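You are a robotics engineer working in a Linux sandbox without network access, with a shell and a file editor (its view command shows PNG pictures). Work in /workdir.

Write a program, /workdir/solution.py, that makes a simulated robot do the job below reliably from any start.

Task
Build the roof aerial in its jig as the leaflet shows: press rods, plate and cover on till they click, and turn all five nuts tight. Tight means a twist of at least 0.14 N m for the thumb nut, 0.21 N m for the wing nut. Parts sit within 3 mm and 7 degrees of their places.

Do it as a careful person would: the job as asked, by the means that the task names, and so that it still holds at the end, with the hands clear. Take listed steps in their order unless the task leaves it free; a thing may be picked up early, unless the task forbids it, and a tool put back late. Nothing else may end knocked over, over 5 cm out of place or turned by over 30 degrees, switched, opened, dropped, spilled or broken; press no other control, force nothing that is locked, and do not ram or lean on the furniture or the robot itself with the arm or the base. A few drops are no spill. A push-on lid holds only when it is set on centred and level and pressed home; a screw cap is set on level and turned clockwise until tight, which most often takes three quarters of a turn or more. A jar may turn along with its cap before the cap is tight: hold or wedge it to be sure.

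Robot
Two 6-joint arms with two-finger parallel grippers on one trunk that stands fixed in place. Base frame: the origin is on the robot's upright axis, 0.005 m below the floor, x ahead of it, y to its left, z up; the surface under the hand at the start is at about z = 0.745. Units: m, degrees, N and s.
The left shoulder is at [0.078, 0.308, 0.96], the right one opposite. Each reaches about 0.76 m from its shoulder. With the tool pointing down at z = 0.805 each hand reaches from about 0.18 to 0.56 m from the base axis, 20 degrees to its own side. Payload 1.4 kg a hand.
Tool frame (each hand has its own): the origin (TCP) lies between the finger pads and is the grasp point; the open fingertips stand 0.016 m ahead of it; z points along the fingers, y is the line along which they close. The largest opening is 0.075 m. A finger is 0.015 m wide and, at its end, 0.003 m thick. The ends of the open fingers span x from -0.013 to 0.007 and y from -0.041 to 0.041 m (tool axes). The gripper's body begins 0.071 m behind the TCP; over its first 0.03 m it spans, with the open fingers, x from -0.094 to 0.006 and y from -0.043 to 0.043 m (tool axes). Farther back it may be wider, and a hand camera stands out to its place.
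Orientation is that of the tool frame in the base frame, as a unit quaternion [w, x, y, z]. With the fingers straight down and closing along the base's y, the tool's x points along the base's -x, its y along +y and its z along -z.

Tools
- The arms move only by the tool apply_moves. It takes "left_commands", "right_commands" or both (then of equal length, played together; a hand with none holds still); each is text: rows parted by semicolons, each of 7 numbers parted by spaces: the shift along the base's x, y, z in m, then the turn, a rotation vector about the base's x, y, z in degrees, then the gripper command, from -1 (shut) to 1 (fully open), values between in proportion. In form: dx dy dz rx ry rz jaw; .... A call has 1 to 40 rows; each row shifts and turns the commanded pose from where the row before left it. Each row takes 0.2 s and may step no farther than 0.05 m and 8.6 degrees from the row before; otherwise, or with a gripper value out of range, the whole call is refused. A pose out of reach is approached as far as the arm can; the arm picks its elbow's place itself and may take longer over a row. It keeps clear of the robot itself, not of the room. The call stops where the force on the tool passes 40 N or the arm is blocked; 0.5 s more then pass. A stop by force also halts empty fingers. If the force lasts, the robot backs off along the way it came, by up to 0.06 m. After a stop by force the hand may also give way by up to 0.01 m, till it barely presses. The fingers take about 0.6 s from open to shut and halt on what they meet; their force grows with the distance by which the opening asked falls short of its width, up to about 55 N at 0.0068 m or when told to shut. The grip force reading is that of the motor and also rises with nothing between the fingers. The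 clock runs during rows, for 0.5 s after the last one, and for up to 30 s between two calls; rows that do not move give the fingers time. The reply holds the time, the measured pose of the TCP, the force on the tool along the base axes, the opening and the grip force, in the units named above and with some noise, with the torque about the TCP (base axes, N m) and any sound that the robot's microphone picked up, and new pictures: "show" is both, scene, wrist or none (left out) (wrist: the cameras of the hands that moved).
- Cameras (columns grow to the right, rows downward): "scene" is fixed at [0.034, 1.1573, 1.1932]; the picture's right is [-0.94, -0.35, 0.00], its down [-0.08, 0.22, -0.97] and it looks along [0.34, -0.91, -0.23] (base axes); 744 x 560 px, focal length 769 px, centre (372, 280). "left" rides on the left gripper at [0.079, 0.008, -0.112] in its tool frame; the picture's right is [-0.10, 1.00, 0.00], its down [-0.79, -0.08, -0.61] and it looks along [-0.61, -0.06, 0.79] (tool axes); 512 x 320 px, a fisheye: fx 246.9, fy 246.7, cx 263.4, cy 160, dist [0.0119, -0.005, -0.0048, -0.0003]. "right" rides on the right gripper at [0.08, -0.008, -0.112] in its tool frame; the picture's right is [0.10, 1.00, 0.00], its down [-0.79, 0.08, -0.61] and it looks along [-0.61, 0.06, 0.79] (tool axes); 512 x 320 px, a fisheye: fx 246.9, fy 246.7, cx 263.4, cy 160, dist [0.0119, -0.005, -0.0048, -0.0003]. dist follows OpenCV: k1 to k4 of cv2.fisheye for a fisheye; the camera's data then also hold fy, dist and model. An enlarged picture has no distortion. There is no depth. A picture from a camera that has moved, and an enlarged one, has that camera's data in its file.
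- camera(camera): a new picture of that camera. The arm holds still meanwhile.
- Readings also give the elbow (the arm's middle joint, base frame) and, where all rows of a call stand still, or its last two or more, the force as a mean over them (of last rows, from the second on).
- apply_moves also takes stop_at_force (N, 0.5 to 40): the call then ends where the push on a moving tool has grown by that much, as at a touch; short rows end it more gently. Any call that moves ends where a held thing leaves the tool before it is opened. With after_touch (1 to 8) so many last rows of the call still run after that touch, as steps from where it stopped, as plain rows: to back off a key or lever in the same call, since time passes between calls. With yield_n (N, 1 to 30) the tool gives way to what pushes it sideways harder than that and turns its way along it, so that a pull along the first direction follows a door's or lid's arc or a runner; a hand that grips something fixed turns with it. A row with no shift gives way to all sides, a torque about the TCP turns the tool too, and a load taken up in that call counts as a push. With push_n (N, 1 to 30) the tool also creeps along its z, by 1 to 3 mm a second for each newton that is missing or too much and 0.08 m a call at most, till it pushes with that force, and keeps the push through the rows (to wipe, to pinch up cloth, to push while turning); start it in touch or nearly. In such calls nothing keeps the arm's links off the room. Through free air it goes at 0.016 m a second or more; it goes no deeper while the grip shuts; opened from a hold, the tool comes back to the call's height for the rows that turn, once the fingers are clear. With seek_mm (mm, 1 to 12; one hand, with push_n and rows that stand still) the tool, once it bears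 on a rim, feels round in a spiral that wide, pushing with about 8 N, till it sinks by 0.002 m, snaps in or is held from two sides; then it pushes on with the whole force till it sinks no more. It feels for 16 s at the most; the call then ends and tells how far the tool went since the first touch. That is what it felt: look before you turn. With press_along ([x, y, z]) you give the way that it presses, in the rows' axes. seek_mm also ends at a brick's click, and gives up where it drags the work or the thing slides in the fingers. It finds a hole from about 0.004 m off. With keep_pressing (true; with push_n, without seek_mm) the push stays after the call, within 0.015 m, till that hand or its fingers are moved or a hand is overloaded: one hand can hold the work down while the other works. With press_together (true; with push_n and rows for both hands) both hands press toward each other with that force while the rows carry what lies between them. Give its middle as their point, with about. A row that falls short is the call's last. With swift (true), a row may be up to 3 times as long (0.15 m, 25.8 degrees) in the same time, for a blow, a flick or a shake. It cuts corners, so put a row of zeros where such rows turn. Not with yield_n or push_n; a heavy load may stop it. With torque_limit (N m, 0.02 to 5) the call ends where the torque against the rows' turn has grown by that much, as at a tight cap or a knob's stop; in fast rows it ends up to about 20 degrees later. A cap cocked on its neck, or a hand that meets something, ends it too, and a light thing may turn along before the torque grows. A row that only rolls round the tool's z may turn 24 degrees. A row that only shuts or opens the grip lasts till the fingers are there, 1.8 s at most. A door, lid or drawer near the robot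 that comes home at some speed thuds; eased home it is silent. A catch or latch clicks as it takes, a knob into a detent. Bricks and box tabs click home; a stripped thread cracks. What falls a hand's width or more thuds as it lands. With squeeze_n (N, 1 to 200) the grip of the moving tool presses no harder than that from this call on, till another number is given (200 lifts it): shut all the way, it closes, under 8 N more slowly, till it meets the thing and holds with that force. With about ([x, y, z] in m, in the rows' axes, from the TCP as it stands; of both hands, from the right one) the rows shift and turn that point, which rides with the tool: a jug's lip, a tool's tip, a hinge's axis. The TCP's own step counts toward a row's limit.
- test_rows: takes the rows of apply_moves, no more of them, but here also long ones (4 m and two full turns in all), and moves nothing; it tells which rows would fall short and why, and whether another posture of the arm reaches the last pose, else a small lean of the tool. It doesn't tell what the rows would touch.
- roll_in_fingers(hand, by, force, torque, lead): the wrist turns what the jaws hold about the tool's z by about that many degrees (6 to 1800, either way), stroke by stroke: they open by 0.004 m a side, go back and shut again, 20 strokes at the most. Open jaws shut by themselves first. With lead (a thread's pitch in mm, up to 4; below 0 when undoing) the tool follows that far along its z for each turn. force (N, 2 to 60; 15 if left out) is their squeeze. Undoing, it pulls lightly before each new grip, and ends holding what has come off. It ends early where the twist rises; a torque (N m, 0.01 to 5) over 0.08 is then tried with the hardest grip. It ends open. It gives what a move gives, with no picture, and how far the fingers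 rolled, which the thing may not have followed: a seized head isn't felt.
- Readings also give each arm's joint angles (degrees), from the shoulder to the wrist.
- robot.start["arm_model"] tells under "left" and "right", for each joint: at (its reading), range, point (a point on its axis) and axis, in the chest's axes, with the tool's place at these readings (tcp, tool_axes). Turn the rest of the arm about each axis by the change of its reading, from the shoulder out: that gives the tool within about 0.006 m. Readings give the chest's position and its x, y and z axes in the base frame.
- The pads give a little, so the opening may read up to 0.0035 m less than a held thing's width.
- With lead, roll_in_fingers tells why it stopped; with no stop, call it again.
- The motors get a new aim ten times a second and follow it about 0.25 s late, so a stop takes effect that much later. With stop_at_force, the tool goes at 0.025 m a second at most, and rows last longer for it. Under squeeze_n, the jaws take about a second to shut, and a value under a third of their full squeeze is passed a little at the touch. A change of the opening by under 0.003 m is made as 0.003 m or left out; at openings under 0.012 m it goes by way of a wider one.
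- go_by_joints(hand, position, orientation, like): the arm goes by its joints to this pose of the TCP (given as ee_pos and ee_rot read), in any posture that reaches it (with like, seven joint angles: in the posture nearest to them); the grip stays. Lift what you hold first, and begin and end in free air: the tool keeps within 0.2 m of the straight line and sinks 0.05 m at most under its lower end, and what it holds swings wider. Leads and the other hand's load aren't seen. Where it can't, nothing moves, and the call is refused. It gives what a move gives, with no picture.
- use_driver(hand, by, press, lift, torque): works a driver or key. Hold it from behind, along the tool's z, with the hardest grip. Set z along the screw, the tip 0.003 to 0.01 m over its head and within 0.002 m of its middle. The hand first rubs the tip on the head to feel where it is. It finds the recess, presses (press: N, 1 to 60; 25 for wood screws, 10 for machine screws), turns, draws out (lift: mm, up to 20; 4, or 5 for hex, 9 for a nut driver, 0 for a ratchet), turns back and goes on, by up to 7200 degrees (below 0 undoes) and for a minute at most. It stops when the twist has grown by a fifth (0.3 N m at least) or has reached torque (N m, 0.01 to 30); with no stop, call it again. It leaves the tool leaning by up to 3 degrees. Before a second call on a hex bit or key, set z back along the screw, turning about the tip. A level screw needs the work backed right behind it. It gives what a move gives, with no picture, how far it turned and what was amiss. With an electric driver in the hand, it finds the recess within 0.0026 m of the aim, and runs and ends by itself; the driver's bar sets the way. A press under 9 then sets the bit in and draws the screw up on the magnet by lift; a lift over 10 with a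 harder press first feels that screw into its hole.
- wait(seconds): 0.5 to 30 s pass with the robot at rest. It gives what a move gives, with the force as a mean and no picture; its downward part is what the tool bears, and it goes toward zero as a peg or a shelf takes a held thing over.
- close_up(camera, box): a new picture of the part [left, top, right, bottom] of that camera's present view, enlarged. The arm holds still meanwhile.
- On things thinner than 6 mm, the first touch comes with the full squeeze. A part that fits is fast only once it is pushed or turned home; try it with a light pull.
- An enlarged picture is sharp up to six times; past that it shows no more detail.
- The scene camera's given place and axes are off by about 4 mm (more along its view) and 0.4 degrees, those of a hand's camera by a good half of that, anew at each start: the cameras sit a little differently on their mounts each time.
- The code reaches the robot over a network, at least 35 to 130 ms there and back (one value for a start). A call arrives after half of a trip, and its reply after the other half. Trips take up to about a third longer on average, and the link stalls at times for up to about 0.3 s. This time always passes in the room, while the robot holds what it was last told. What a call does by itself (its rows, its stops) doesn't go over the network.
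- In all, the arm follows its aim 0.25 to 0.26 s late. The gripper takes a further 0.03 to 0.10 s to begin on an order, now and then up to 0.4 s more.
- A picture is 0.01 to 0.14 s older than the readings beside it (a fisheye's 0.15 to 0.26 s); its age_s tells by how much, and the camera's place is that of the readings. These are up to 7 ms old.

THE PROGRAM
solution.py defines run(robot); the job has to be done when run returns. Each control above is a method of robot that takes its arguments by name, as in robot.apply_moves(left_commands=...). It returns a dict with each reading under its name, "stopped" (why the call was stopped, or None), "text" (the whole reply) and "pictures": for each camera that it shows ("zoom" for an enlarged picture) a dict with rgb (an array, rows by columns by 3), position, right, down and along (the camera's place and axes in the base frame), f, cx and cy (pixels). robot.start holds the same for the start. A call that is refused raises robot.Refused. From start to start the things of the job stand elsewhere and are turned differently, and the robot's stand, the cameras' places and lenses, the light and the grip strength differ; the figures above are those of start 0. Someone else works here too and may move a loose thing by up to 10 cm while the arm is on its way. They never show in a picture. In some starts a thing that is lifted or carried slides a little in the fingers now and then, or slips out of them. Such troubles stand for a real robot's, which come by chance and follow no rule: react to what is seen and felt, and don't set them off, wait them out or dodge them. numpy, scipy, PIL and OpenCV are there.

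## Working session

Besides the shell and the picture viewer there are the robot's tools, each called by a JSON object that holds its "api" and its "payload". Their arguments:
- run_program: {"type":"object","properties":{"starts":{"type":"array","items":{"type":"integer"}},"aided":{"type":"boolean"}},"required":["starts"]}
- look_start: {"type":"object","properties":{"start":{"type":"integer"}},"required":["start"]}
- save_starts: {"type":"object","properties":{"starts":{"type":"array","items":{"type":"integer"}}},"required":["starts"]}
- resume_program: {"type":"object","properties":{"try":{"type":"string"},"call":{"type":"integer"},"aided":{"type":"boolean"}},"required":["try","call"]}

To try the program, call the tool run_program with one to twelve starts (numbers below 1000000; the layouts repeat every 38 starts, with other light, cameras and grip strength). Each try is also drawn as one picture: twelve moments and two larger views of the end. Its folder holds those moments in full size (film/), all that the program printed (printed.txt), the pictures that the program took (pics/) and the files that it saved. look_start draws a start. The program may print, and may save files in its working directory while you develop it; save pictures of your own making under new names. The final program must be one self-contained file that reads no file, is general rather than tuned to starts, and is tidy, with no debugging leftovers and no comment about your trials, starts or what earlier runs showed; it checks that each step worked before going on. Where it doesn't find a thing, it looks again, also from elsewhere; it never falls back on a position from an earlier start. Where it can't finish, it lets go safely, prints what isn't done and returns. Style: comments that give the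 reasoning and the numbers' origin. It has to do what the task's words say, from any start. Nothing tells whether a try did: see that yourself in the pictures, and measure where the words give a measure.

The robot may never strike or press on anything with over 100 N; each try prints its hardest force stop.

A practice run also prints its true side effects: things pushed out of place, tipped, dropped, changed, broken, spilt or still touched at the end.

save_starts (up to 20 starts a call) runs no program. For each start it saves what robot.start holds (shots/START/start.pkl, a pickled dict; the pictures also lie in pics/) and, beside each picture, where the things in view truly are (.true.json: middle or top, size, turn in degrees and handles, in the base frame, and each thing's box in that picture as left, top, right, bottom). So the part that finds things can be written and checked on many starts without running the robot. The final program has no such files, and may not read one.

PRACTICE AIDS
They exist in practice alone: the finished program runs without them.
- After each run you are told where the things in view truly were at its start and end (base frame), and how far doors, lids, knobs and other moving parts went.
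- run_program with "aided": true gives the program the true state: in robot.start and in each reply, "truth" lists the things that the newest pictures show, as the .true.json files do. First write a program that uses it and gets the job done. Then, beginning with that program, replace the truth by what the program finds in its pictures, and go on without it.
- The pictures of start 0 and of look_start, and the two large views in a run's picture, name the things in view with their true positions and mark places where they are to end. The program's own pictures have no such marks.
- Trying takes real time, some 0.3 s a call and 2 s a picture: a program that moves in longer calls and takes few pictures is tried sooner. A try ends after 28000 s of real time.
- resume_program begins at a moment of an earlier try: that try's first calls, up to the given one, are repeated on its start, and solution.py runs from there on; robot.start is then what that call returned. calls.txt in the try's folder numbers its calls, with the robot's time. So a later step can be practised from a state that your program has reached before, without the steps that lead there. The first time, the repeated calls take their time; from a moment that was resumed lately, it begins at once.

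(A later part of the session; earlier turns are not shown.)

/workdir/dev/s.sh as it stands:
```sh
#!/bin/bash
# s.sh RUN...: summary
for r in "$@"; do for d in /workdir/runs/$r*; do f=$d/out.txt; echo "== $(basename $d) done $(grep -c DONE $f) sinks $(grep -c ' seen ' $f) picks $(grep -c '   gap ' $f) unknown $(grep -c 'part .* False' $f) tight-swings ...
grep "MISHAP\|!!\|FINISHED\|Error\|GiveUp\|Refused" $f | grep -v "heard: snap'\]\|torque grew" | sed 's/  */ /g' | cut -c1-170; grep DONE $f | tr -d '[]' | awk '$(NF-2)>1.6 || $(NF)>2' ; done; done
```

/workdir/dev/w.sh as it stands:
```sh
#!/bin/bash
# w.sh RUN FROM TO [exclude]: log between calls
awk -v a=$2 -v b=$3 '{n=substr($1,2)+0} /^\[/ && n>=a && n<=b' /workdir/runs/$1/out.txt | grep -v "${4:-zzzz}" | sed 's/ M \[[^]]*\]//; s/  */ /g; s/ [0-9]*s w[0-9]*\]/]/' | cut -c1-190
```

{"api": "run_program", "payload": {"starts": [38,39,45,46,51,52,53,80,81,86,92,95], "aided": true}}

```text
start 38: the program ran to its end; ended at 1529 s after 1042 calls; force stops 0; side effects: none; picture: runs/053_start38/film.png
truly, at the start (base frame, m): dipole loop middle [0.465, -0.477, 0.767], turned -94.0 degrees; balun board middle [0.637, 0.095, 0.768], turned -4.0 degrees; reflector grid middle [0.459, -0.556, 0.809], turned 86.0 degrees; nylon washer middle [0.397, -0.285, 0.763], turned -94.0 degrees; mast saddle middle [0.553, -0.355, 0.758], turned -94.0 degrees; mast strap middle [0.615, -0.359, 0.77], turned -94.0 degrees; short director rod middle [0.429, 0.285, 0.764], turned -94.0 degrees; short director rod middle [0.72, 0.142, 0.759], turned -36.0 degrees; medium director rod middle [0.424, 0.209, 0.764], turned -94.0 degrees; medium director rod middle [0.596, 0.236, 0.764], turned -94.0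 degrees; medium director rod middle [0.518, 0.317, 0.759], turned -93.0 degrees; long director rod middle [0.427, 0.247, 0.764], turned -94.0 degrees; long director rod middle [0.599, 0.274, 0.764], turned -94.0 degrees; terminal plate middle [0.363, 0.14, 0.768], turned -92.0 degrees; thumb nut middle [0.413, -0.052, 0.759], turned -108.0 degrees; terminal cover middle [0.372, -0.135, 0.766], turned -100.0 degrees
truly, at the end (base frame, m): dipole loop middle [0.484, -0.163, 0.806], turned -94.0 degrees; balun board middle [0.486, -0.141, 0.812], turned -93.0 degrees; reflector grid middle [0.478, -0.258, 0.841], turned -94.0 degrees; nylon washer middle [0.477, -0.279, 0.803], turned -140.0 degrees; mast saddle middle [0.471, -0.364, 0.804], turned 86.0 degrees; mast strap middle [0.471, -0.364, 0.82], turned -94.0 degrees; short director rod middle [0.505, 0.142, 0.798], turned -94.0 degrees; short director rod middle [0.502, 0.104, 0.798], turned -94.0 degrees; medium director rod middle [0.5, 0.066, 0.798], turned -93.0 degrees; medium director rod middle [0.497, 0.029, 0.798], turned -94.0 degrees; medium director rod middle [0.495, -0.009, 0.798], turned 87.0 degrees; long director rod middle [0.49, -0.085, 0.798], turned -94.0 degrees; long director rod middle [0.492, -0.047, 0.798], turned -94.0 degrees; terminal plate middle [0.486, -0.141, 0.802], turned -94.0 degrees; thumb nut middle [0.465, -0.14, 0.82], turned -74.0 degrees; terminal cover middle [0.486, -0.141, 0.818], turned -94.0 degrees
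At the short rod: the fingers missed it.
At the short rod: the fingers missed it.
At the short rod: the fingers missed it.
At the short rod: the fingers missed it.

start 39: the program ran to its end; ended at 1262 s after 865 calls; force stops 0; side effects: none; picture: runs/053_start39/film.png
truly, at the start (base frame, m): dipole loop middle [0.501, -0.403, 0.777], turned -85.0 degrees; balun board middle [0.581, 0.189, 0.778], turned 5.0 degrees; reflector grid middle [0.509, -0.481, 0.819], turned 95.0 degrees; nylon washer middle [0.404, -0.224, 0.773], turned -85.0 degrees; mast saddle middle [0.569, -0.269, 0.768], turned -85.0 degrees; mast strap middle [0.631, -0.263, 0.78], turned -85.0 degrees; short director rod middle [0.345, 0.344, 0.774], turned -85.0 degrees; short director rod middle [0.573, 0.428, 0.769], turned -76.0 degrees; medium director rod middle [0.352, 0.268, 0.774], turned -85.0 degrees; medium director rod middle [0.518, 0.322, 0.774], turned -85.0 degrees; medium director rod middle [0.341, 0.382, 0.774], turned -85.0 degrees; long director rod middle [0.348, 0.306, 0.774], turned -85.0 degrees; long director rod middle [0.514, 0.36, 0.774], turned -85.0 degrees; terminal plate middle [0.316, 0.176, 0.778], turned -17.0 degrees; thumb nut middle [0.604, 0.046, 0.769], turned -145.0 degrees; thumb nut middle [0.406, -0.088, 0.769], turned 161.0 degrees
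truly, at the end (base frame, m): dipole loop middle [0.472, -0.09, 0.817], turned -84.0 degrees; balun board middle [0.469, -0.068, 0.823], turned -83.0 degrees; reflector grid middle [0.48, -0.184, 0.851], turned -84.0 degrees; nylon washer middle [0.482, -0.205, 0.813], turned -129.0 degrees; mast saddle middle [0.49, -0.291, 0.814], turned 95.0 degrees; mast strap middle [0.49, -0.291, 0.83], turned -85.0 degrees; short director rod middle [0.443, 0.215, 0.809], turned -85.0 degrees; short director rod middle [0.446, 0.177, 0.809], turned 95.0 degrees; medium director rod middle [0.453, 0.101, 0.809], turned -85.0 degrees; medium director rod middle [0.457, 0.063, 0.809], turned -85.0 degrees; medium director rod middle [0.45, 0.139, 0.809], turned -85.0 degrees; long director rod middle [0.464, -0.012, 0.809], turned -85.0 degrees; long director rod middle [0.46, 0.025, 0.809], turned -84.0 degrees; terminal plate middle [0.469, -0.068, 0.813], turned -85.0 degrees; thumb nut middle [0.49, -0.066, 0.83], turned 45.0 degrees; terminal cover middle [0.469, -0.068, 0.828], turned 96.0 degrees

start 45: the program ran to its end; ended at 1334 s after 956 calls; force stops 0; side effects: none; picture: runs/053_start45/film.png
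truly, at the start (base frame, m): dipole loop middle [0.518, -0.409, 0.761], turned -83.0 degrees; balun board middle [0.582, 0.185, 0.762], turned 7.0 degrees; reflector grid middle [0.527, -0.488, 0.803], turned 97.0 degrees; nylon washer middle [0.416, -0.233, 0.757], turned -83.0 degrees; mast saddle middle [0.582, -0.274, 0.752], turned -83.0 degrees; mast strap middle [0.644, -0.266, 0.764], turned -83.0 degrees; short director rod middle [0.342, 0.333, 0.758], turned -83.0 degrees; short director rod middle [0.52, 0.278, 0.758], turned -83.0 degrees; medium director rod middle [0.526, 0.391, 0.753], turned -85.0 degrees; medium director rod middle [0.516, 0.316, 0.758], turned -83.0 degrees; medium director rod middle [0.327, 0.395, 0.753], turned 104.0 degrees; long director rod middle [0.347, 0.295, 0.758], turned -83.0 degrees; long director rod middle [0.645, 0.293, 0.753], turned 158.0 degrees; terminal plate middle [0.328, 0.167, 0.762], turned 116.0 degrees; thumb nut middle [0.554, -0.011, 0.753], turned -20.0 degrees; terminal cover middle [0.356, 0.019, 0.76], turned 155.0 degrees
truly, at the end (base frame, m): dipole loop middle [0.48, -0.097, 0.801], turned -83.0 degrees; balun board middle [0.478, -0.075, 0.807], turned -83.0 degrees; reflector grid middle [0.491, -0.192, 0.835], turned -84.0 degrees; nylon washer middle [0.494, -0.212, 0.797], turned -83.0 degrees; mast saddle middle [0.504, -0.298, 0.798], turned 97.0 degrees; mast strap middle [0.504, -0.298, 0.814], turned -83.0 degrees; short director rod middle [0.443, 0.207, 0.793], turned -83.0 degrees; short director rod middle [0.448, 0.169, 0.793], turned -83.0 degrees; medium director rod middle [0.462, 0.056, 0.793], turned 97.0 degrees; medium director rod middle [0.453, 0.131, 0.793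], turned -83.0 degrees; medium director rod middle [0.457, 0.093, 0.793], turned -83.0 degrees; long director rod middle [0.466, 0.018, 0.793], turned -83.0 degrees; long director rod middle [0.471, -0.02, 0.793], turned 97.0 degrees; terminal plate middle [0.478, -0.075, 0.797], turned 97.0 degrees; thumb nut middle [0.498, -0.073, 0.814], turned -81.0 degrees; thumb nut middle [0.457, -0.078, 0.814], turned 101.0 degrees

start 46: the program ran to its end; ended at 1258 s after 958 calls; force stops 0; side effects: none; picture: runs/053_start46/film.png
truly, at the start (base frame, m): dipole loop middle [0.483, -0.442, 0.777], turned -96.0 degrees; balun board middle [0.683, 0.121, 0.778], turned -6.0 degrees; reflector grid middle [0.474, -0.52, 0.819], turned 84.0 degrees; nylon washer middle [0.425, -0.247, 0.773], turned -96.0 degrees; mast saddle middle [0.577, -0.325, 0.768], turned -96.0 degrees; mast strap middle [0.639, -0.332, 0.78], turned -96.0 degrees; short director rod middle [0.484, 0.321, 0.774], turned -96.0 degrees; short director rod middle [0.645, 0.226, 0.774], turned -96.0 degrees; medium director rod middle [0.476, 0.245, 0.774], turned -96.0 degrees; medium director rod middle [0.649, 0.264, 0.774], turned -96.0 degrees; medium director rod middle [0.489, 0.359, 0.774], turned -96.0 degrees; long director rod middle [0.48, 0.283, 0.774], turned -96.0 degrees; long director rod middle [0.653, 0.302, 0.774], turned -96.0 degrees; terminal plate middle [0.411, 0.177, 0.778], turned 143.0 degrees; thumb nut middle [0.362, -0.043, 0.769], turned -98.0 degrees; thumb nut middle [0.502, -0.081, 0.769], turned 18.0 degrees
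truly, at the end (base frame, m): dipole loop middle [0.519, -0.129, 0.817], turned -97.0 degrees; balun board middle [0.522, -0.107, 0.823], turned 83.0 degrees; reflector grid middle [0.508, -0.222, 0.851], turned -97.0 degrees; nylon washer middle [0.506, -0.243, 0.813], turned -140.0 degrees; mast saddle middle [0.496, -0.329, 0.814], turned -97.0 degrees; mast strap middle [0.495, -0.329, 0.83], turned -97.0 degrees; short director rod middle [0.554, 0.176, 0.809], turned -96.0 degrees; short director rod middle [0.549, 0.138, 0.809], turned -97.0 degrees; medium director rod middle [0.541, 0.063, 0.809], turned -97.0 degrees; medium director rod middle [0.536, 0.025, 0.809], turned -96.0 degrees; medium director rod middle [0.545, 0.1, 0.809], turned -97.0 degrees; long director rod middle [0.532, -0.013, 0.809], turned -97.0 degrees; long director rod middle [0.528, -0.051, 0.809], turned -97.0 degrees; terminal plate middle [0.521, -0.106, 0.813], turned 83.0 degrees; thumb nut middle [0.542, -0.109, 0.83], turned 116.0 degrees; thumb nut middle [0.501, -0.104, 0.83], turned 62.0 degrees

start 51: the program ran to its end; ended at 1486 s after 1046 calls; force stops 0; side effects: none; picture: runs/053_start51/film.png
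truly, at the start (base frame, m): dipole loop middle [0.396, -0.425, 0.766], turned -92.0 degrees; balun board middle [0.548, 0.152, 0.767], turned -2.0 degrees; reflector grid middle [0.393, -0.504, 0.808], turned 88.0 degrees; nylon washer middle [0.321, -0.236, 0.762], turned -92.0 degrees; mast saddle middle [0.606, -0.385, 0.757], turned 93.0 degrees; mast strap middle [0.541, -0.303, 0.768], turned -92.0 degrees; short director rod middle [0.333, 0.335, 0.763], turned -92.0 degrees; short director rod middle [0.501, 0.412, 0.754], turned 88.0 degrees; medium director rod middle [0.331, 0.259, 0.763], turned -92.0 degrees; medium director rod middle [0.502, 0.292, 0.763], turned -92.0 degrees; medium director rod middle [0.289, 0.377, 0.758], turned -92.0 degrees; long director rod middle [0.332, 0.297, 0.763], turned -92.0 degrees; long director rod middle [0.626, 0.255, 0.758], turned -2.0 degrees; terminal plate middle [0.277, 0.14, 0.767], turned -2.0 degrees; thumb nut middle [0.515, -0.003, 0.758], turned 174.0 degrees; thumb nut middle [0.431, -0.041, 0.758], turned 10.0 degrees
truly, at the end (base frame, m): dipole loop middle [0.404, -0.111, 0.805], turned -92.0 degrees; balun board middle [0.405, -0.09, 0.811], turned -92.0 degrees; reflector grid middle [0.401, -0.206, 0.84], turned -92.0 degrees; nylon washer middle [0.4, -0.227, 0.802], turned -151.0 degrees; mast saddle middle [0.398, -0.313, 0.803], turned 89.0 degrees; mast strap middle [0.398, -0.313, 0.818], turned -92.0 degrees; short director rod middle [0.413, 0.195, 0.797], turned -92.0 degrees; short director rod middle [0.412, 0.157, 0.797], turned 88.0 degrees; medium director rod middle [0.411, 0.119, 0.797], turned -92.0 degrees; medium director rod middle [0.409, 0.043, 0.797], turned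 -91.0 degrees; medium director rod middle [0.41, 0.081, 0.797], turned 88.0 degrees; long director rod middle [0.408, 0.005, 0.797], turned -92.0 degrees; long director rod middle [0.407, -0.033, 0.797], turned 88.0 degrees; terminal plate middle [0.405, -0.089, 0.801], turned -92.0 degrees; thumb nut middle [0.384, -0.089, 0.818], turned -113.0 degrees; thumb nut middle [0.426, -0.09, 0.818], turned 130.0 degrees
At the medium rod: it has moved.
At the thumb nut: it has slipped from the fingers.
At the thumb nut: it has fallen.

start 52: the program ran to its end; ended at 1242 s after 880 calls; force stops 0; side effects: none; picture: runs/053_start52/film.png
truly, at the start (base frame, m): dipole loop middle [0.391, -0.261, 0.768], turned -88.0 degrees; balun board middle [0.505, 0.326, 0.769], turned 2.0 degrees; reflector grid middle [0.394, -0.34, 0.81], turned 92.0 degrees; nylon washer middle [0.304, -0.077, 0.764], turned -88.0 degrees; mast saddle middle [0.466, -0.131, 0.759], turned -88.0 degrees; mast strap middle [0.528, -0.129, 0.771], turned -88.0 degrees; short director rod middle [0.552, 0.384, 0.76], turned -173.0 degrees; short director rod middle [0.452, 0.424, 0.765], turned -88.0 degrees; medium director rod middle [0.282, 0.418, 0.765], turned -88.0 degrees; medium director rod middle [0.45, 0.462, 0.765], turned -88.0 degrees; medium director rod middle [0.278, 0.532, 0.765], turned -88.0 degrees; long director rod middle [0.28, 0.456, 0.765], turned -88.0 degrees; long director rod middle [0.512, 0.585, 0.753], turned 92.0 degrees; terminal plate middle [0.228, 0.305, 0.769], turned 130.0 degrees; thumb nut middle [0.508, 0.241, 0.76], turned -88.0 degrees; thumb nut middle [0.408, 0.101, 0.76], turned -5.0 degrees
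truly, at the end (base frame, m): dipole loop middle [0.379, 0.053, 0.807], turned -88.0 degrees; balun board middle [0.379, 0.075, 0.813], turned -88.0 degrees; reflector grid middle [0.383, -0.041, 0.842], turned -88.0 degrees; nylon washer middle [0.384, -0.063, 0.804], turned -59.0 degrees; mast saddle middle [0.388, -0.149, 0.805], turned 92.0 degrees; mast strap middle [0.387, -0.149, 0.821], turned 92.0 degrees; short director rod middle [0.371, 0.321, 0.799], turned 92.0 degrees; short director rod middle [0.369, 0.359, 0.799], turned -88.0 degrees; medium director rod middle [0.375, 0.207, 0.799], turned -88.0 degrees; medium director rod middle [0.373, 0.245, 0.799], turned -88.0 degrees; medium director rod middle [0.372, 0.283, 0.799], turned -88.0 degrees; long director rod middle [0.376, 0.169, 0.799], turned -88.0 degrees; long director rod middle [0.377, 0.131, 0.799], turned 92.0 degrees; terminal plate middle [0.379, 0.075, 0.803], turned 92.0 degrees; thumb nut middle [0.358, 0.074, 0.82], turned 13.0 degrees; terminal cover middle [0.379, 0.075, 0.818], turned 92.0 degrees

start 53: the program ran to its end; ended at 1393 s after 722 calls; force stops 0; side effects: ae boom tipped; ae boom was pushed out of place; picture: runs/053_start53/film.png
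truly, at the start (base frame, m): dipole loop middle [0.506, -0.319, 0.771], turned -91.0 degrees; balun board middle [0.647, 0.262, 0.772], turned -1.0 degrees; reflector grid middle [0.505, -0.398, 0.813], turned 89.0 degrees; nylon washer middle [0.428, -0.131, 0.767], turned -91.0 degrees; mast saddle middle [0.587, -0.192, 0.762], turned -91.0 degrees; mast strap middle [0.649, -0.193, 0.773], turned -91.0 degrees; short director rod middle [0.575, 0.496, 0.763], turned 45.0 degrees; short director rod middle [0.715, 0.314, 0.763], turned 35.0 degrees; medium director rod middle [0.428, 0.364, 0.768], turned -91.0 degrees; medium director rod middle [0.598, 0.401, 0.768], turned -91.0 degrees; medium director rod middle [0.387, 0.505, 0.763], turned -11.0 degrees; long director rod middle [0.428, 0.402, 0.768], turned -91.0 degrees; long director rod middle [0.599, 0.439, 0.768], turned -91.0 degrees; terminal plate middle [0.394, 0.29, 0.772], turned -87.0 degrees; thumb nut middle [0.469, 0.019, 0.763], turned -178.0 degrees; thumb nut middle [0.552, 0.107, 0.763], turned 9.0 degrees
truly, at the end (base frame, m): dipole loop middle [0.487, -0.001, 0.825], turned -92.0 degrees; balun board middle [0.484, 0.021, 0.829], turned -92.0 degrees; reflector grid middle [0.505, -0.398, 0.813], turned 89.0 degrees; nylon washer middle [0.428, -0.131, 0.767], turned -91.0 degrees; mast saddle middle [0.587, -0.192, 0.762], turned -91.0 degrees; mast strap middle [0.649, -0.193, 0.773], turned -91.0 degrees; short director rod middle [0.507, 0.304, 0.807], turned -92.0 degrees; short director rod middle [0.505, 0.266, 0.808], turned -92.0 degrees; medium director rod middle [0.504, 0.228, 0.809], turned -92.0 degrees; medium director rod middle [0.502, 0.19, 0.81], turned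 -92.0 degrees; medium director rod middle [0.501, 0.152, 0.811], turned 88.0 degrees; long director rod middle [0.5, 0.114, 0.812], turned -92.0 degrees; long director rod middle [0.498, 0.076, 0.813], turned -92.0 degrees; terminal plate middle [0.493, 0.02, 0.817], turned -92.0 degrees; thumb nut middle [0.499, 0.021, 0.844], turned 108.0 degrees; thumb nut middle [0.549, 0.109, 0.763], turned 4.0 degrees
At the thumb nut: no finger reaches it.
At the thumb nut: it has moved.

start 80: the program ran to its end; ended at 1449 s after 942 calls; force stops 0; side effects: ae saddle is still touched; picture: runs/053_start80/film.png
truly, at the start (base frame, m): dipole loop middle [0.341, -0.454, 0.768], turned -94.0 degrees; balun board middle [0.516, 0.117, 0.769], turned -4.0 degrees; reflector grid middle [0.335, -0.533, 0.81], turned 86.0 degrees; nylon washer middle [0.274, -0.262, 0.764], turned -94.0 degrees; mast saddle middle [0.43, -0.333, 0.759], turned -94.0 degrees; mast strap middle [0.491, -0.338, 0.771], turned -94.0 degrees; short director rod middle [0.309, 0.308, 0.765], turned -94.0 degrees; short director rod middle [0.474, 0.22, 0.765], turned -94.0 degrees; medium director rod middle [0.304, 0.232, 0.765], turned -94.0 degrees; medium director rod middle [0.476, 0.258, 0.765], turned -94.0 degrees; medium director rod middle [0.312, 0.346, 0.765], turned -94.0 degrees; long director rod middle [0.307, 0.27, 0.765], turned -94.0 degrees; long director rod middle [0.534, 0.336, 0.76], turned 64.0 degrees; terminal plate middle [0.22, 0.117, 0.769], turned -22.0 degrees; thumb nut middle [0.385, -0.149, 0.76], turned 85.0 degrees; thumb nut middle [0.429, -0.085, 0.76], turned -169.0 degrees
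truly, at the end (base frame, m): dipole loop middle [0.362, -0.141, 0.808], turned -92.0 degrees; balun board middle [0.363, -0.119, 0.814], turned -93.0 degrees; reflector grid middle [0.353, -0.235, 0.843], turned -95.0 degrees; nylon washer middle [0.353, -0.256, 0.805], turned -138.0 degrees; mast saddle middle [0.361, -0.351, 0.821], turned -95.0 degrees; mast strap middle [0.491, -0.337, 0.771], turned -94.0 degrees; short director rod middle [0.381, 0.127, 0.8], turned -94.0 degrees; short director rod middle [0.384, 0.165, 0.8], turned -94.0 degrees; medium director rod middle [0.373, 0.013, 0.8], turned -94.0 degrees; medium director rod middle [0.378, 0.089, 0.8], turned -94.0 degrees; medium director rod middle [0.376, 0.051, 0.8], turned -94.0 degrees; long director rod middle [0.37, -0.025, 0.8], turned -94.0 degrees; long director rod middle [0.368, -0.063, 0.8], turned 86.0 degrees; terminal plate middle [0.363, -0.119, 0.804], turned -94.0 degrees; terminal cover middle [0.363, -0.118, 0.819], turned 86.0 degrees; wing nut middle [0.494, 0.009, 0.758], turned -86.0 degrees
At the long rod: it has slipped from the fingers.
At the long rod: it has fallen.
At the thumb nut: it has slipped from the fingers.
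At the thumb nut: it has fallen.

start 81: the program ran to its end; ended at 1401 s after 1017 calls; force stops 0; side effects: none; picture: runs/053_start81/film.png
truly, at the start (base frame, m): dipole loop middle [0.463, -0.355, 0.761], turned -95.0 degrees; balun board middle [0.65, 0.212, 0.762], turned -5.0 degrees; reflector grid middle [0.456, -0.434, 0.803], turned 85.0 degrees; nylon washer middle [0.4, -0.162, 0.757], turned -95.0 degrees; mast saddle middle [0.554, -0.236, 0.752], turned -95.0 degrees; mast strap middle [0.616, -0.242, 0.763], turned -95.0 degrees; short director rod middle [0.447, 0.407, 0.758], turned -95.0 degrees; short director rod middle [0.609, 0.316, 0.758], turned -95.0 degrees; medium director rod middle [0.44, 0.332, 0.758], turned -95.0 degrees; medium director rod middle [0.613, 0.354, 0.758], turned -95.0 degrees; medium director rod middle [0.45, 0.445, 0.758], turned -95.0 degrees; long director rod middle [0.444, 0.369, 0.758], turned -95.0 degrees; long director rod middle [0.729, 0.282, 0.753], turned -29.0 degrees; terminal plate middle [0.406, 0.26, 0.762], turned -145.0 degrees; thumb nut middle [0.556, -0.03, 0.753], turned -59.0 degrees; thumb nut middle [0.642, 0.12, 0.753], turned -148.0 degrees
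truly, at the end (base frame, m): dipole loop middle [0.491, -0.041, 0.8], turned -95.0 degrees; balun board middle [0.493, -0.02, 0.806], turned -95.0 degrees; reflector grid middle [0.483, -0.137, 0.835], turned -95.0 degrees; nylon washer middle [0.48, -0.158, 0.797], turned -155.0 degrees; mast saddle middle [0.472, -0.243, 0.798], turned 85.0 degrees; mast strap middle [0.472, -0.243, 0.813], turned -95.0 degrees; short director rod middle [0.519, 0.263, 0.792], turned -95.0 degrees; short director rod middle [0.516, 0.225, 0.792], turned -95.0 degrees; medium director rod middle [0.509, 0.149, 0.792], turned -96.0 degrees; medium director rod middle [0.505, 0.112, 0.792], turned -95.0 degrees; medium director rod middle [0.512, 0.187, 0.792], turned -96.0 degrees; long director rod middle [0.502, 0.074, 0.792], turned -95.0 degrees; long director rod middle [0.498, 0.036, 0.792], turned 85.0 degrees; terminal plate middle [0.493, -0.02, 0.796], turned -96.0 degrees; thumb nut middle [0.514, -0.022, 0.814], turned 132.0 degrees; thumb nut middle [0.472, -0.018, 0.813], turned 0.0 degrees
At the medium rod: it has slipped from the fingers.
At the medium rod: it has fallen.
At the wing nut: it has slipped from the fingers.
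At the wing nut: it has fallen.

start 86: the program ran to its end; ended at 1239 s after 918 calls; force stops 0; side effects: none; picture: runs/053_start86/film.png
truly, at the start (base frame, m): dipole loop middle [0.436, -0.426, 0.759], turned -87.0 degrees; balun board middle [0.535, 0.163, 0.76], turned 3.0 degrees; reflector grid middle [0.44, -0.505, 0.801], turned 93.0 degrees; nylon washer middle [0.344, -0.244, 0.755], turned -87.0 degrees; mast saddle middle [0.636, -0.374, 0.75], turned -107.0 degrees; mast strap middle [0.57, -0.291, 0.762], turned -87.0 degrees; short director rod middle [0.305, 0.325, 0.756], turned -87.0 degrees; short director rod middle [0.479, 0.26, 0.756], turned -87.0 degrees; medium director rod middle [0.309, 0.249, 0.756], turned -87.0 degrees; medium director rod middle [0.477, 0.298, 0.756], turned -87.0 degrees; medium director rod middle [0.254, 0.413, 0.742], turned 66.0 degrees; long director rod middle [0.307, 0.287, 0.756], turned -87.0 degrees; long director rod middle [0.457, 0.419, 0.745], turned 93.0 degrees; terminal plate middle [0.29, 0.13, 0.76], turned 51.0 degrees; thumb nut middle [0.356, -0.072, 0.751], turned 95.0 degrees; thumb nut middle [0.318, -0.086, 0.751], turned -138.0 degrees
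truly, at the end (base frame, m): dipole loop middle [0.416, -0.113, 0.798], turned -87.0 degrees; balun board middle [0.415, -0.091, 0.804], turned -87.0 degrees; reflector grid middle [0.422, -0.208, 0.833], turned -87.0 degrees; nylon washer middle [0.423, -0.228, 0.795], turned -161.0 degrees; mast saddle middle [0.428, -0.314, 0.796], turned -87.0 degrees; mast strap middle [0.428, -0.314, 0.812], turned -87.0 degrees; short director rod middle [0.401, 0.155, 0.79], turned -87.0 degrees; short director rod middle [0.398, 0.193, 0.79], turned -87.0 degrees; medium director rod middle [0.405, 0.079, 0.79], turned -87.0 degrees; medium director rod middle [0.403, 0.117, 0.79], turned -87.0 degrees; medium director rod middle [0.407, 0.041, 0.79], turned 93.0 degrees; long director rod middle [0.41, 0.003, 0.79], turned -87.0 degrees; long director rod middle [0.412, -0.035, 0.79], turned 93.0 degrees; terminal plate middle [0.415, -0.091, 0.794], turned -86.0 degrees; thumb nut middle [0.394, -0.092, 0.811], turned -54.0 degrees; thumb nut middle [0.436, -0.089, 0.812], turned 135.0 degrees

start 92: the program ran to its end; ended at 1567 s after 1186 calls; force stops 0; side effects: none; picture: runs/053_start92/film.png
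truly, at the start (base frame, m): dipole loop middle [0.542, -0.363, 0.76], turned -84.0 degrees; balun board middle [0.615, 0.23, 0.761], turned 6.0 degrees; reflector grid middle [0.55, -0.441, 0.802], turned 96.0 degrees; nylon washer middle [0.443, -0.185, 0.756], turned -84.0 degrees; mast saddle middle [0.608, -0.228, 0.751], turned -84.0 degrees; mast strap middle [0.67, -0.222, 0.763], turned -84.0 degrees; short director rod middle [0.378, 0.382, 0.757], turned -84.0 degrees; short director rod middle [0.676, 0.304, 0.752], turned -17.0 degrees; medium director rod middle [0.386, 0.307, 0.757], turned -84.0 degrees; medium director rod middle [0.551, 0.362, 0.757], turned -84.0 degrees; medium director rod middle [0.374, 0.42, 0.757], turned -84.0 degrees; long director rod middle [0.382, 0.344, 0.757], turned -84.0 degrees; long director rod middle [0.547, 0.4, 0.757], turned -84.0 degrees; terminal plate middle [0.373, 0.179, 0.761], turned -48.0 degrees; thumb nut middle [0.437, 0.018, 0.752], turned -32.0 degrees; thumb nut middle [0.561, 0.049, 0.752], turned -42.0 degrees
truly, at the end (base frame, m): dipole loop middle [0.509, -0.049, 0.8], turned -84.0 degrees; balun board middle [0.506, -0.028, 0.806], turned -84.0 degrees; reflector grid middle [0.519, -0.143, 0.834], turned -84.0 degrees; nylon washer middle [0.521, -0.165, 0.796], turned 66.0 degrees; mast saddle middle [0.53, -0.25, 0.797], turned -84.0 degrees; mast strap middle [0.53, -0.25, 0.813], turned -84.0 degrees; short director rod middle [0.477, 0.255, 0.792], turned -84.0 degrees; short director rod middle [0.481, 0.217, 0.792], turned 96.0 degrees; medium director rod middle [0.489, 0.142, 0.792], turned -84.0 degrees; medium director rod middle [0.493, 0.104, 0.792], turned -84.0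 degrees; medium director rod middle [0.485, 0.179, 0.792], turned -84.0 degrees; long director rod middle [0.497, 0.066, 0.792], turned -84.0 degrees; long director rod middle [0.501, 0.028, 0.792], turned -84.0 degrees; terminal plate middle [0.507, -0.027, 0.796], turned -83.0 degrees; thumb nut middle [0.486, -0.03, 0.813], turned 15.0 degrees; thumb nut middle [0.528, -0.025, 0.814], turned -164.0 degrees
At the washer: it doesn't go on.
At the wing nut: it sits askew.

start 95: the program ran to its end; ended at 1339 s after 950 calls; force stops 0; side effects: none; picture: runs/053_start95/film.png
truly, at the start (base frame, m): dipole loop middle [0.509, -0.335, 0.765], turned -85.0 degrees; balun board middle [0.589, 0.257, 0.766], turned 5.0 degrees; reflector grid middle [0.516, -0.413, 0.807], turned 95.0 degrees; nylon washer middle [0.412, -0.156, 0.761], turned -85.0 degrees; mast saddle middle [0.577, -0.201, 0.756], turned -85.0 degrees; mast strap middle [0.638, -0.195, 0.768], turned -85.0 degrees; short director rod middle [0.354, 0.412, 0.762], turned -85.0 degrees; short director rod middle [0.65, 0.338, 0.757], turned -173.0 degrees; medium director rod middle [0.361, 0.337, 0.762], turned -85.0 degrees; medium director rod middle [0.527, 0.39, 0.762], turned -85.0 degrees; medium director rod middle [0.49, 0.489, 0.757], turned 74.0 degrees; long director rod middle [0.357, 0.374, 0.762], turned -85.0 degrees; long director rod middle [0.523, 0.428, 0.762], turned -85.0 degrees; terminal plate middle [0.343, 0.262, 0.766], turned 92.0 degrees; thumb nut middle [0.367, 0.187, 0.757], turned -167.0 degrees; thumb nut middle [0.42, 0.078, 0.757], turned -131.0 degrees
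truly, at the end (base frame, m): dipole loop middle [0.48, -0.022, 0.804], turned -85.0 degrees; balun board middle [0.478, 0.0, 0.81], turned -85.0 degrees; reflector grid middle [0.489, -0.116, 0.839], turned -85.0 degrees; nylon washer middle [0.49, -0.137, 0.801], turned -145.0 degrees; mast saddle middle [0.498, -0.222, 0.802], turned -85.0 degrees; mast strap middle [0.498, -0.222, 0.818], turned -85.0 degrees; short director rod middle [0.452, 0.283, 0.796], turned -85.0 degrees; short director rod middle [0.455, 0.245, 0.796], turned -85.0 degrees; medium director rod middle [0.459, 0.208, 0.796], turned -85.0 degrees; medium director rod middle [0.462, 0.17, 0.796], turned -85.0 degrees; medium director rod middle [0.466, 0.132, 0.796], turned 95.0 degrees; long director rod middle [0.473, 0.056, 0.796], turned -85.0 degrees; long director rod middle [0.469, 0.094, 0.796], turned -85.0 degrees; terminal plate middle [0.478, 0.0, 0.8], turned 95.0 degrees; thumb nut middle [0.457, -0.001, 0.817], turned -109.0 degrees; thumb nut middle [0.499, 0.002, 0.818], turned -99.0 degrees
At the cover: it has slipped from the fingers.
At the cover: it has fallen.
```

```bash
cd /workdir/dev; ./s.sh 053
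```

```text
== 053_start38 done 20 sinks 30 picks 35 unknown 0 tight-swings 3
[171 267s w775] MISHAP the fingers missed it
[181 299s w844] MISHAP the fingers missed it
[189 330s w905] MISHAP the fingers missed it
[196 360s w984] MISHAP the fingers missed it
[1042 1528s w3218] FINISHED
== 053_start39 done 20 sinks 26 picks 27 unknown 0 tight-swings 2
[865 1262s w2523] FINISHED
== 053_start45 done 20 sinks 32 picks 28 unknown 0 tight-swings 0
[956 1334s w2689] FINISHED
714 1019s w1993 DONE reflector 1.7 0.3 0.3
== 053_start46 done 20 sinks 31 picks 27 unknown 0 tight-swings 2
[958 1258s w2671] FINISHED
514 686s w1356 DONE dipole 1.  1.  2.1
== 053_start51 done 20 sinks 35 picks 34 unknown 0 tight-swings 3
[231 322s w877] MISHAP it has moved
[629 893s w1835] !! apply_moves ['stopped in row 7 (right hand): the held thing left the tool; the commanded pose is now the measured one']
[629 893s w1835] MISHAP it has slipped from the fingers
[630 894s w1836] MISHAP it has fallen
[1046 1486s w3171] FINISHED
== 053_start52 done 20 sinks 25 picks 28 unknown 0 tight-swings 2
[880 1242s w2463] FINISHED
== 053_start53 done 11 sinks 14 picks 20 unknown 0 tight-swings 1
[670 1014s w2083] MISHAP no finger reaches it
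[683 1121s w2378] MISHAP it has moved
 if time.time()>DEV.limit or os.path.exists('/workdir/STOP'): raise RuntimeError('time limit')
RuntimeError: time limit
== 053_start80 done 16 sinks 32 picks 29 unknown 0 tight-swings 3
[379 558s w1161] !! apply_moves ['stopped in row 5 (left hand): the held thing left the tool; the commanded pose is now the measured one']
[379 558s w1161] MISHAP it has slipped from the fingers
[380 559s w1161] MISHAP it has fallen
[621 963s w1824] !! apply_moves ['stopped in row 7 (right hand): the held thing left the tool; the commanded pose is now the measured one']
[621 963s w1824] MISHAP it has slipped from the fingers
[622 964s w1825] MISHAP it has fallen
 if time.time()>DEV.limit or os.path.exists('/workdir/STOP'): raise RuntimeError('time limit')
RuntimeError: time limit
== 053_start81 done 20 sinks 28 picks 30 unknown 0 tight-swings 1
[193 273s w759] !! apply_moves ['stopped in row 4 (left hand): the held thing left the tool; the commanded pose is now the measured one']
[193 273s w759] MISHAP it has slipped from the fingers
[194 274s w759] MISHAP it has fallen
[878 1184s w2428] !! apply_moves ['stopped in row 14 (right hand): the held thing left the tool; the commanded pose is now the measured one']
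[878 1184s w2428] MISHAP it has slipped from the fingers
[879 1185s w2428] MISHAP it has fallen
[1017 1401s w2934] FINISHED
649 880s w1787 DONE thumb nut 6.2 2.6 0.1
== 053_start86 done 20 sinks 25 picks 28 unknown 0 tight-swings 4
[918 1239s w2587] FINISHED
== 053_start92 done 20 sinks 50 picks 29 unknown 0 tight-swings 1
[849 1130s w2470] MISHAP it doesn't go on
[1124 1487s w3570] MISHAP it sits askew
[1186 1567s w3768] FINISHED
== 053_start95 done 20 sinks 25 picks 29 unknown 0 tight-swings 3
[640 900s w1713] !! apply_moves ['stopped in row 4 (left hand): the held thing left the tool; the commanded pose is now the measured one']
[640 900s w1713] MISHAP it has slipped from the fingers
[641 900s w1714] MISHAP it has fallen
[950 1339s w2668] FINISHED
712 1010s w1960 DONE cover 1.9 0.9 0.4
```

```bash
cd /workdir/dev; grep "thumb nut" ../runs/053_start53/out.txt | grep "plan\|part" | sed 's/  */ /g' | cut -c1-190; ./w.sh 053_start53 612 684 "swing\|settle\|blob" | head -90
```

```text
[106 151s w618] part thumb nut (array([40.1, 80.8, 7.9]), 'z0 -0.1 tilt 0 yaw 92')
[106 151s w618] part thumb nut (array([-39.9, -5. , 8. ]), 'z0 -0.0 tilt 0 yaw 90')
[247 358s w860] plan thumb nut NONE [40.2 80.8 -0.1 -0.3 -0.1 1.8]
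[247 358s w978] plan thumb nut NONE [40.2 80.8 -0.1 -0.3 -0.1 1.8]
[344 531s w1229] plan thumb nut NONE [-39.9 -5. 0. -0.1 -0. 0. ]
[344 531s w1231] plan thumb nut 3.28 left via [-39.9 -5. 0. ] -> [-105. -108. 0.] up 0 0 w 22.4 tip [ 1. -0. 8.7] lean 20 20
[360 554s w1254] plan thumb nut 1.6 left final [-107.4 -109.1 0. ] -> [-21. -4.1 65. ] up 0 0 w 22.4 tip [ 1. -0. 8.7] lean 20 20
[622 890s w1759] plan thumb nut NONE [40.4 81.3 -0.1 -0.3 -0.2 2.1]
[622 890s w1759] plan thumb nut 1.95 left final [-107.2 -108.9 0. ] -> [21. -4.1 65. ] up 0 0 w 22.34 tip [1.3 0.7 8.9] lean 30 30
[667 980s w1992] plan thumb nut NONE [40.4 81.2 -0.1 -0.3 -0.2 2.1]
[670 1014s w2076] plan thumb nut NONE [42. 83.1 -0.2 -0.4 -0.2 1.8]
[670 1014s w2142] plan thumb nut NONE [42. 83.1 -0.2 -0.4 -0.2 1.8]
[673 1047s w2231] plan thumb nut NONE [42.1 83.7 -0.3 -0.4 -0.3 1.5]
[680 1088s w2335] plan thumb nut NONE [39.1 86.7 -0.3 -0.4 -0.3 2.1]
[613] fit 266 l jig sc 0.7 len 24 d [-0.5 0. 0.1] [ 0. -0. 0.] sur 1.1
[613] fit 267 l plate sc 0.73 len 248 d [-0.3 0.4 -0.2] [ 0.5 0.1 -0.2] sur 1.97
[613] fit 268 l long rod sc 0.81 len 102 d [-0. 0.4 0.2] [-0.2 -0.2 -0.1] sur 1.4
[613] fit 269 l balun held sc 0.71 len 259 d [-0.1 -0.2 -0.1] [-0.3 -0.1 0. ] sur 0.63
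[613] seen [-2.2 0.4 15.8 0.1 0.5 -0. ] F [-4.5, 2.0, -0.6] gap 11.0
[618] sink 9 [ 0.1 0.2 7.5 0.1 -0. 0. ] F [-0.7, -0.1, 1.1] gap 11.0
[619] sink 1 [ 0.3 0.1 0.5 -0. -0.1 0. ] F [-1.3, -0.5, 2.4] gap 11.0
[620] lift [0. 0. 3.] [ 0. 0. 41.]
[622] fit 270 l jig sc 0.67 len 70 d [ 0.9 0. -0.2] [ 0. -0. 0.] sur 1.03
[622] fit 271 l plate sc 0.78 len 374 d [-0. -0.7 -0.7] [ 0.6 -0. -0.3] sur 2.17
[622] fit 272 l long rod sc 0.78 len 108 d [0. 0.2 0. ] [-0.3 -0.1 -0.1] sur 1.13
[622] fit 273 l balun sc 0.75 len 258 d [-0.5 0.2 -0.2] [-0.2 0. -0.1] sur 0.49
[622] end [-0.5 0.4 0.5 -0.2 -0.1 -0. ]
[622] DONE balun [0.7 0.5 0.2]
[622] STEP 10 thumb nut
[622] plan thumb nut NONE [40.4 81.3 -0.1 -0.3 -0.2 2.1]
[622] plan thumb nut 1.95 left final [-107.2 -108.9 0. ] -> [21. -4.1 65. ] up 0 0 w 22.34 tip [1.3 0.7 8.9] lean 30 30
[624] fit 274 l thumb nut sc 0.79 len 165 d [1.5 1.2 0.5] [-0.1 -0. -0. ] sur 2.56
[627] gap 20.0 22.34 55.8
[627] lift [0. 0. 3.] [ 0. 0. 41.]
[629] fit 275 l thumb nut held sc 0.76 len 104 d [-0.3 0.1 0.3] [-0.3 0.3 -0.1] sur 0.41
[631] fit 276 l jig sc 0.76 len 45 d [-0.2 -0. -0.2] [-0. 0. 0.] sur 0.49
[631] fit 277 l plate sc 0.82 len 271 d [-0.1 -0.2 -0.1] [-0.8 0.1 -0.2] sur 2.13
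[631] fit 278 l balun sc 0.76 len 277 d [-0.2 -0.1 -0.3] [-0.1 0.2 -0. ] sur 0.96
[631] fit 279 l thumb nut held sc 0.79 len 102 d [ 0.6 -0.3 -0. ] [-0.3 -0.7 -0.1] sur 1.67
[633] fit 280 l jig sc 0.77 len 52 d [0.2 0.1 0.1] [ 0. -0. -0.] sur 0.71
[633] fit 281 l plate sc 0.81 len 272 d [-0.1 0. 0.1] [-0.5 -0. -0.1] sur 1.6
[633] fit 282 l balun sc 0.75 len 269 d [-0. -0.1 -0.1] [ 0. -0. -0.1] sur 0.53
[633] fit 283 l thumb nut held sc 0.77 len 101 d [ 0.2 -0. 0.1] [-0.3 -0.8 -0. ] sur 1.05
[633] seen [-0.7 1.4 14.5 0.1 -0.1 0.1] F [-2.5, 0.6, -1.1] gap 19.8
[639] sink 6 [-1.7 1. 5.4 0.2 0.5 -0.1] F [-1.7, 0.6, 1.3] gap 19.8
[640] lift [0. 0. 3.] [ 0. 0. 41.]
[642] fit 284 l jig sc 0.73 len 58 d [ 0.1 -0.1 0.1] [-0. -0. 0.] sur 0.37
[642] fit 285 l plate sc 0.83 len 251 d [ 0. -0.2 -0.1] [-0.4 0.1 -0.1] sur 1.3
[642] fit 286 l balun sc 0.76 len 230 d [ 0. -0.3 0.4] [0.1 0.4 1.6] sur 4.82
[642] fit 287 l thumb nut sc 0.78 len 161 d [ 0.5 -0.2 0.3] [-0. -0. 0.3] sur 0.41
[642] end [-1.5 1. 5.9 0.2 0.5 -0. ]
[642] stroke left -60 120 22.4 40.0
[644] fit 288 l jig sc 0.77 len 86 d [ 0.5 -0.9 0.1] [-0.1 -0. 0.1] sur 1.16
[644] fit 289 l plate sc 0.81 len 288 d [ 0.1 0.4 -0.1] [-0.3 0. 0.3] sur 1.61
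[644] fit 290 l balun sc 0.74 len 222 d [ 0.4 -0.7 -0.2] [ 0.4 -0.3 1.2] sur 4.0
[644] fit 291 l thumb nut sc 0.8 len 158 d [-0.9 -0.5 -0.6] [-0. 0. 0.3] sur 0.9
[644] nut [ -0.1 -0. 4.9 0. -0. -59.8]
[646] down [ 0.7 -1.7 0.4] [3.2, -3.5, 0.7]
[648] twist 120.0 119.67 [ 2.5 -0.7 -1.1] [-5.4, 1.6, 2.0] Mz 0.09 20.5
[650] stroke left -60 120 22.4 40.0
[652] fit 292 l jig sc 0.7 len 77 d [-0.4 -1.4 -1.5] [-0. 0. -0.] sur 1.9
[652] fit 293 l plate sc 0.81 len 274 d [ 0.2 0.2 -0.4] [-0.3 0.3 0. ] sur 1.52
[652] fit 294 l balun sc 0.74 len 219 d [ 0.5 -0.3 0.1] [0.4 0.3 0.8] sur 3.18
[652] fit 295 l thumb nut sc 0.8 len 159 d [-0.2 -0.2 0.1] [0. 0.1 0.1] sur 0.62
[652] nut [ -0.1 -0.1 4.6 -0. 0. -179.7]
[655] down [ 1. -0.5 -0.2] [-2.1, 3.1, 0.0]
[657] twist 120.0 120.24 [ 2.6 -1.3 -1.5] [-4.3, -0.4, 1.2] Mz 0.12 19.5
[659] stroke left -60 120 22.4 40.0
[661] fit 296 l jig sc 0.72 len 81 d [ 0.3 -2.1 -0.3] [-0.1 -0. 0.1] sur 1.91
[661] fit 297 l plate sc 0.81 len 289 d [ 0.2 0.1 -0.2] [-0.3 0.3 0.1] sur 1.2
[661] fit 298 l balun sc 0.75 len 229 d [-0.4 0.4 0.3] [ 0.5 0.4 -0.6] sur 3.53
[661] fit 299 l thumb nut sc 0.8 len 155 d [-0.1 -0.4 0. ] [ 0. 0. -0.7] sur 1.09
[661] nut [-0.1 -0.1 4.2 0.1 -0. 60.7]
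[663] down [-0.2 0.6 0.1] [0.3, -1.4, -0.4]
[665] twist 120.0 120.1 [ 1.5 -0.8 -1.3] [-4.5, 1.3, 2.0] Mz 0.1 20.3
[667] DONE thumb nut [0.2 3.9 0.1]
[667] STEP 11 thumb nut
[667] plan thumb nut NONE [40.4 81.2 -0.1 -0.3 -0.2 2.1]
[667] aim left [40.4 81.3 7.9] 0.22 [-15.2 39.6 79.6 47.2 -1.7 99.8] 0.0
[669] fit 300 l jig sc 0.62 len 72 d [-1.5 0. -0.2] [-0. 0. 0.] sur 2.48
[670] fit 301 l thumb nut sc 0.76 len 139 d [ 2.6 2.4 -0.1] [-0.2 -0.1 0.6] sur 4.76
[670] plan thumb nut NONE [42. 83.1 -0.2 -0.4 -0.2 1.8]
[670] MISHAP no finger reaches it
[670] plan thumb nut NONE [42. 83.1 -0.2 -0.4 -0.2 1.8]
[670] aim left [42. 83.2 7.8] 0.31 [-25.8 41.4 75.1 47.7 -3.6 -69.9] 0.0
[672] fit 302 l jig sc 0.78 len 182 d [0.8 0. 0.1] [ 0. -0. -0.1] sur 1.31
[673] fit 303 l thumb nut sc 0.77 len 139 d [-0.1 1.2 0.1] [-0. -0.1 -0.4] sur 1.54
[673] plan thumb nut NONE [42.1 83.7 -0.3 -0.4 -0.3 1.5]
[673] push left [ 56.8 75.5 26.1 -2. 159.6 11.2] [-12. 0. 0.]
[676] fit 304 l jig sc 0.7 len 42 d [ 1.5 -0. 1. ] [ 0. 0. -0.] sur 1.2
[678] lift [0. 0. 3.] [-6.5 -2.7 40.3]
[680] fit 305 l thumb nut sc 0.69 len 31 d [ 5.2 3.2 -0. ] [ 0. -0. 0.7] sur 1.16
[680] plan thumb nut NONE [39.1 86.7 -0.3 -0.4 -0.3 2.1]
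[680] aim left [39. 86.7 7.7] 0.62 [ -8.9 54.8 53.9 67.7 -35.1 -84.3] 0.0
[682] fit 306 l jig sc 0.38 len 298 d [-0. 0.4 -0.1] [-0. 0. 0.] sur None
[683] fit 307 l thumb nut sc 0.25 len 138 d [ 1. -0.4 -0.1] [-0.1 -0.1 -0. ] sur None
[683] fit 311 l thumb nut sc 0.25 len 138 d [ 1. -0.4 -0.1] [-0.1 -0.1 -0. ] sur None
[683] MISHAP it has moved
[683] aim left [39. 86.7 8. ] 1.09 [-21.8 40.9 70.1 58.8 9.3 106.5] 0.0
```

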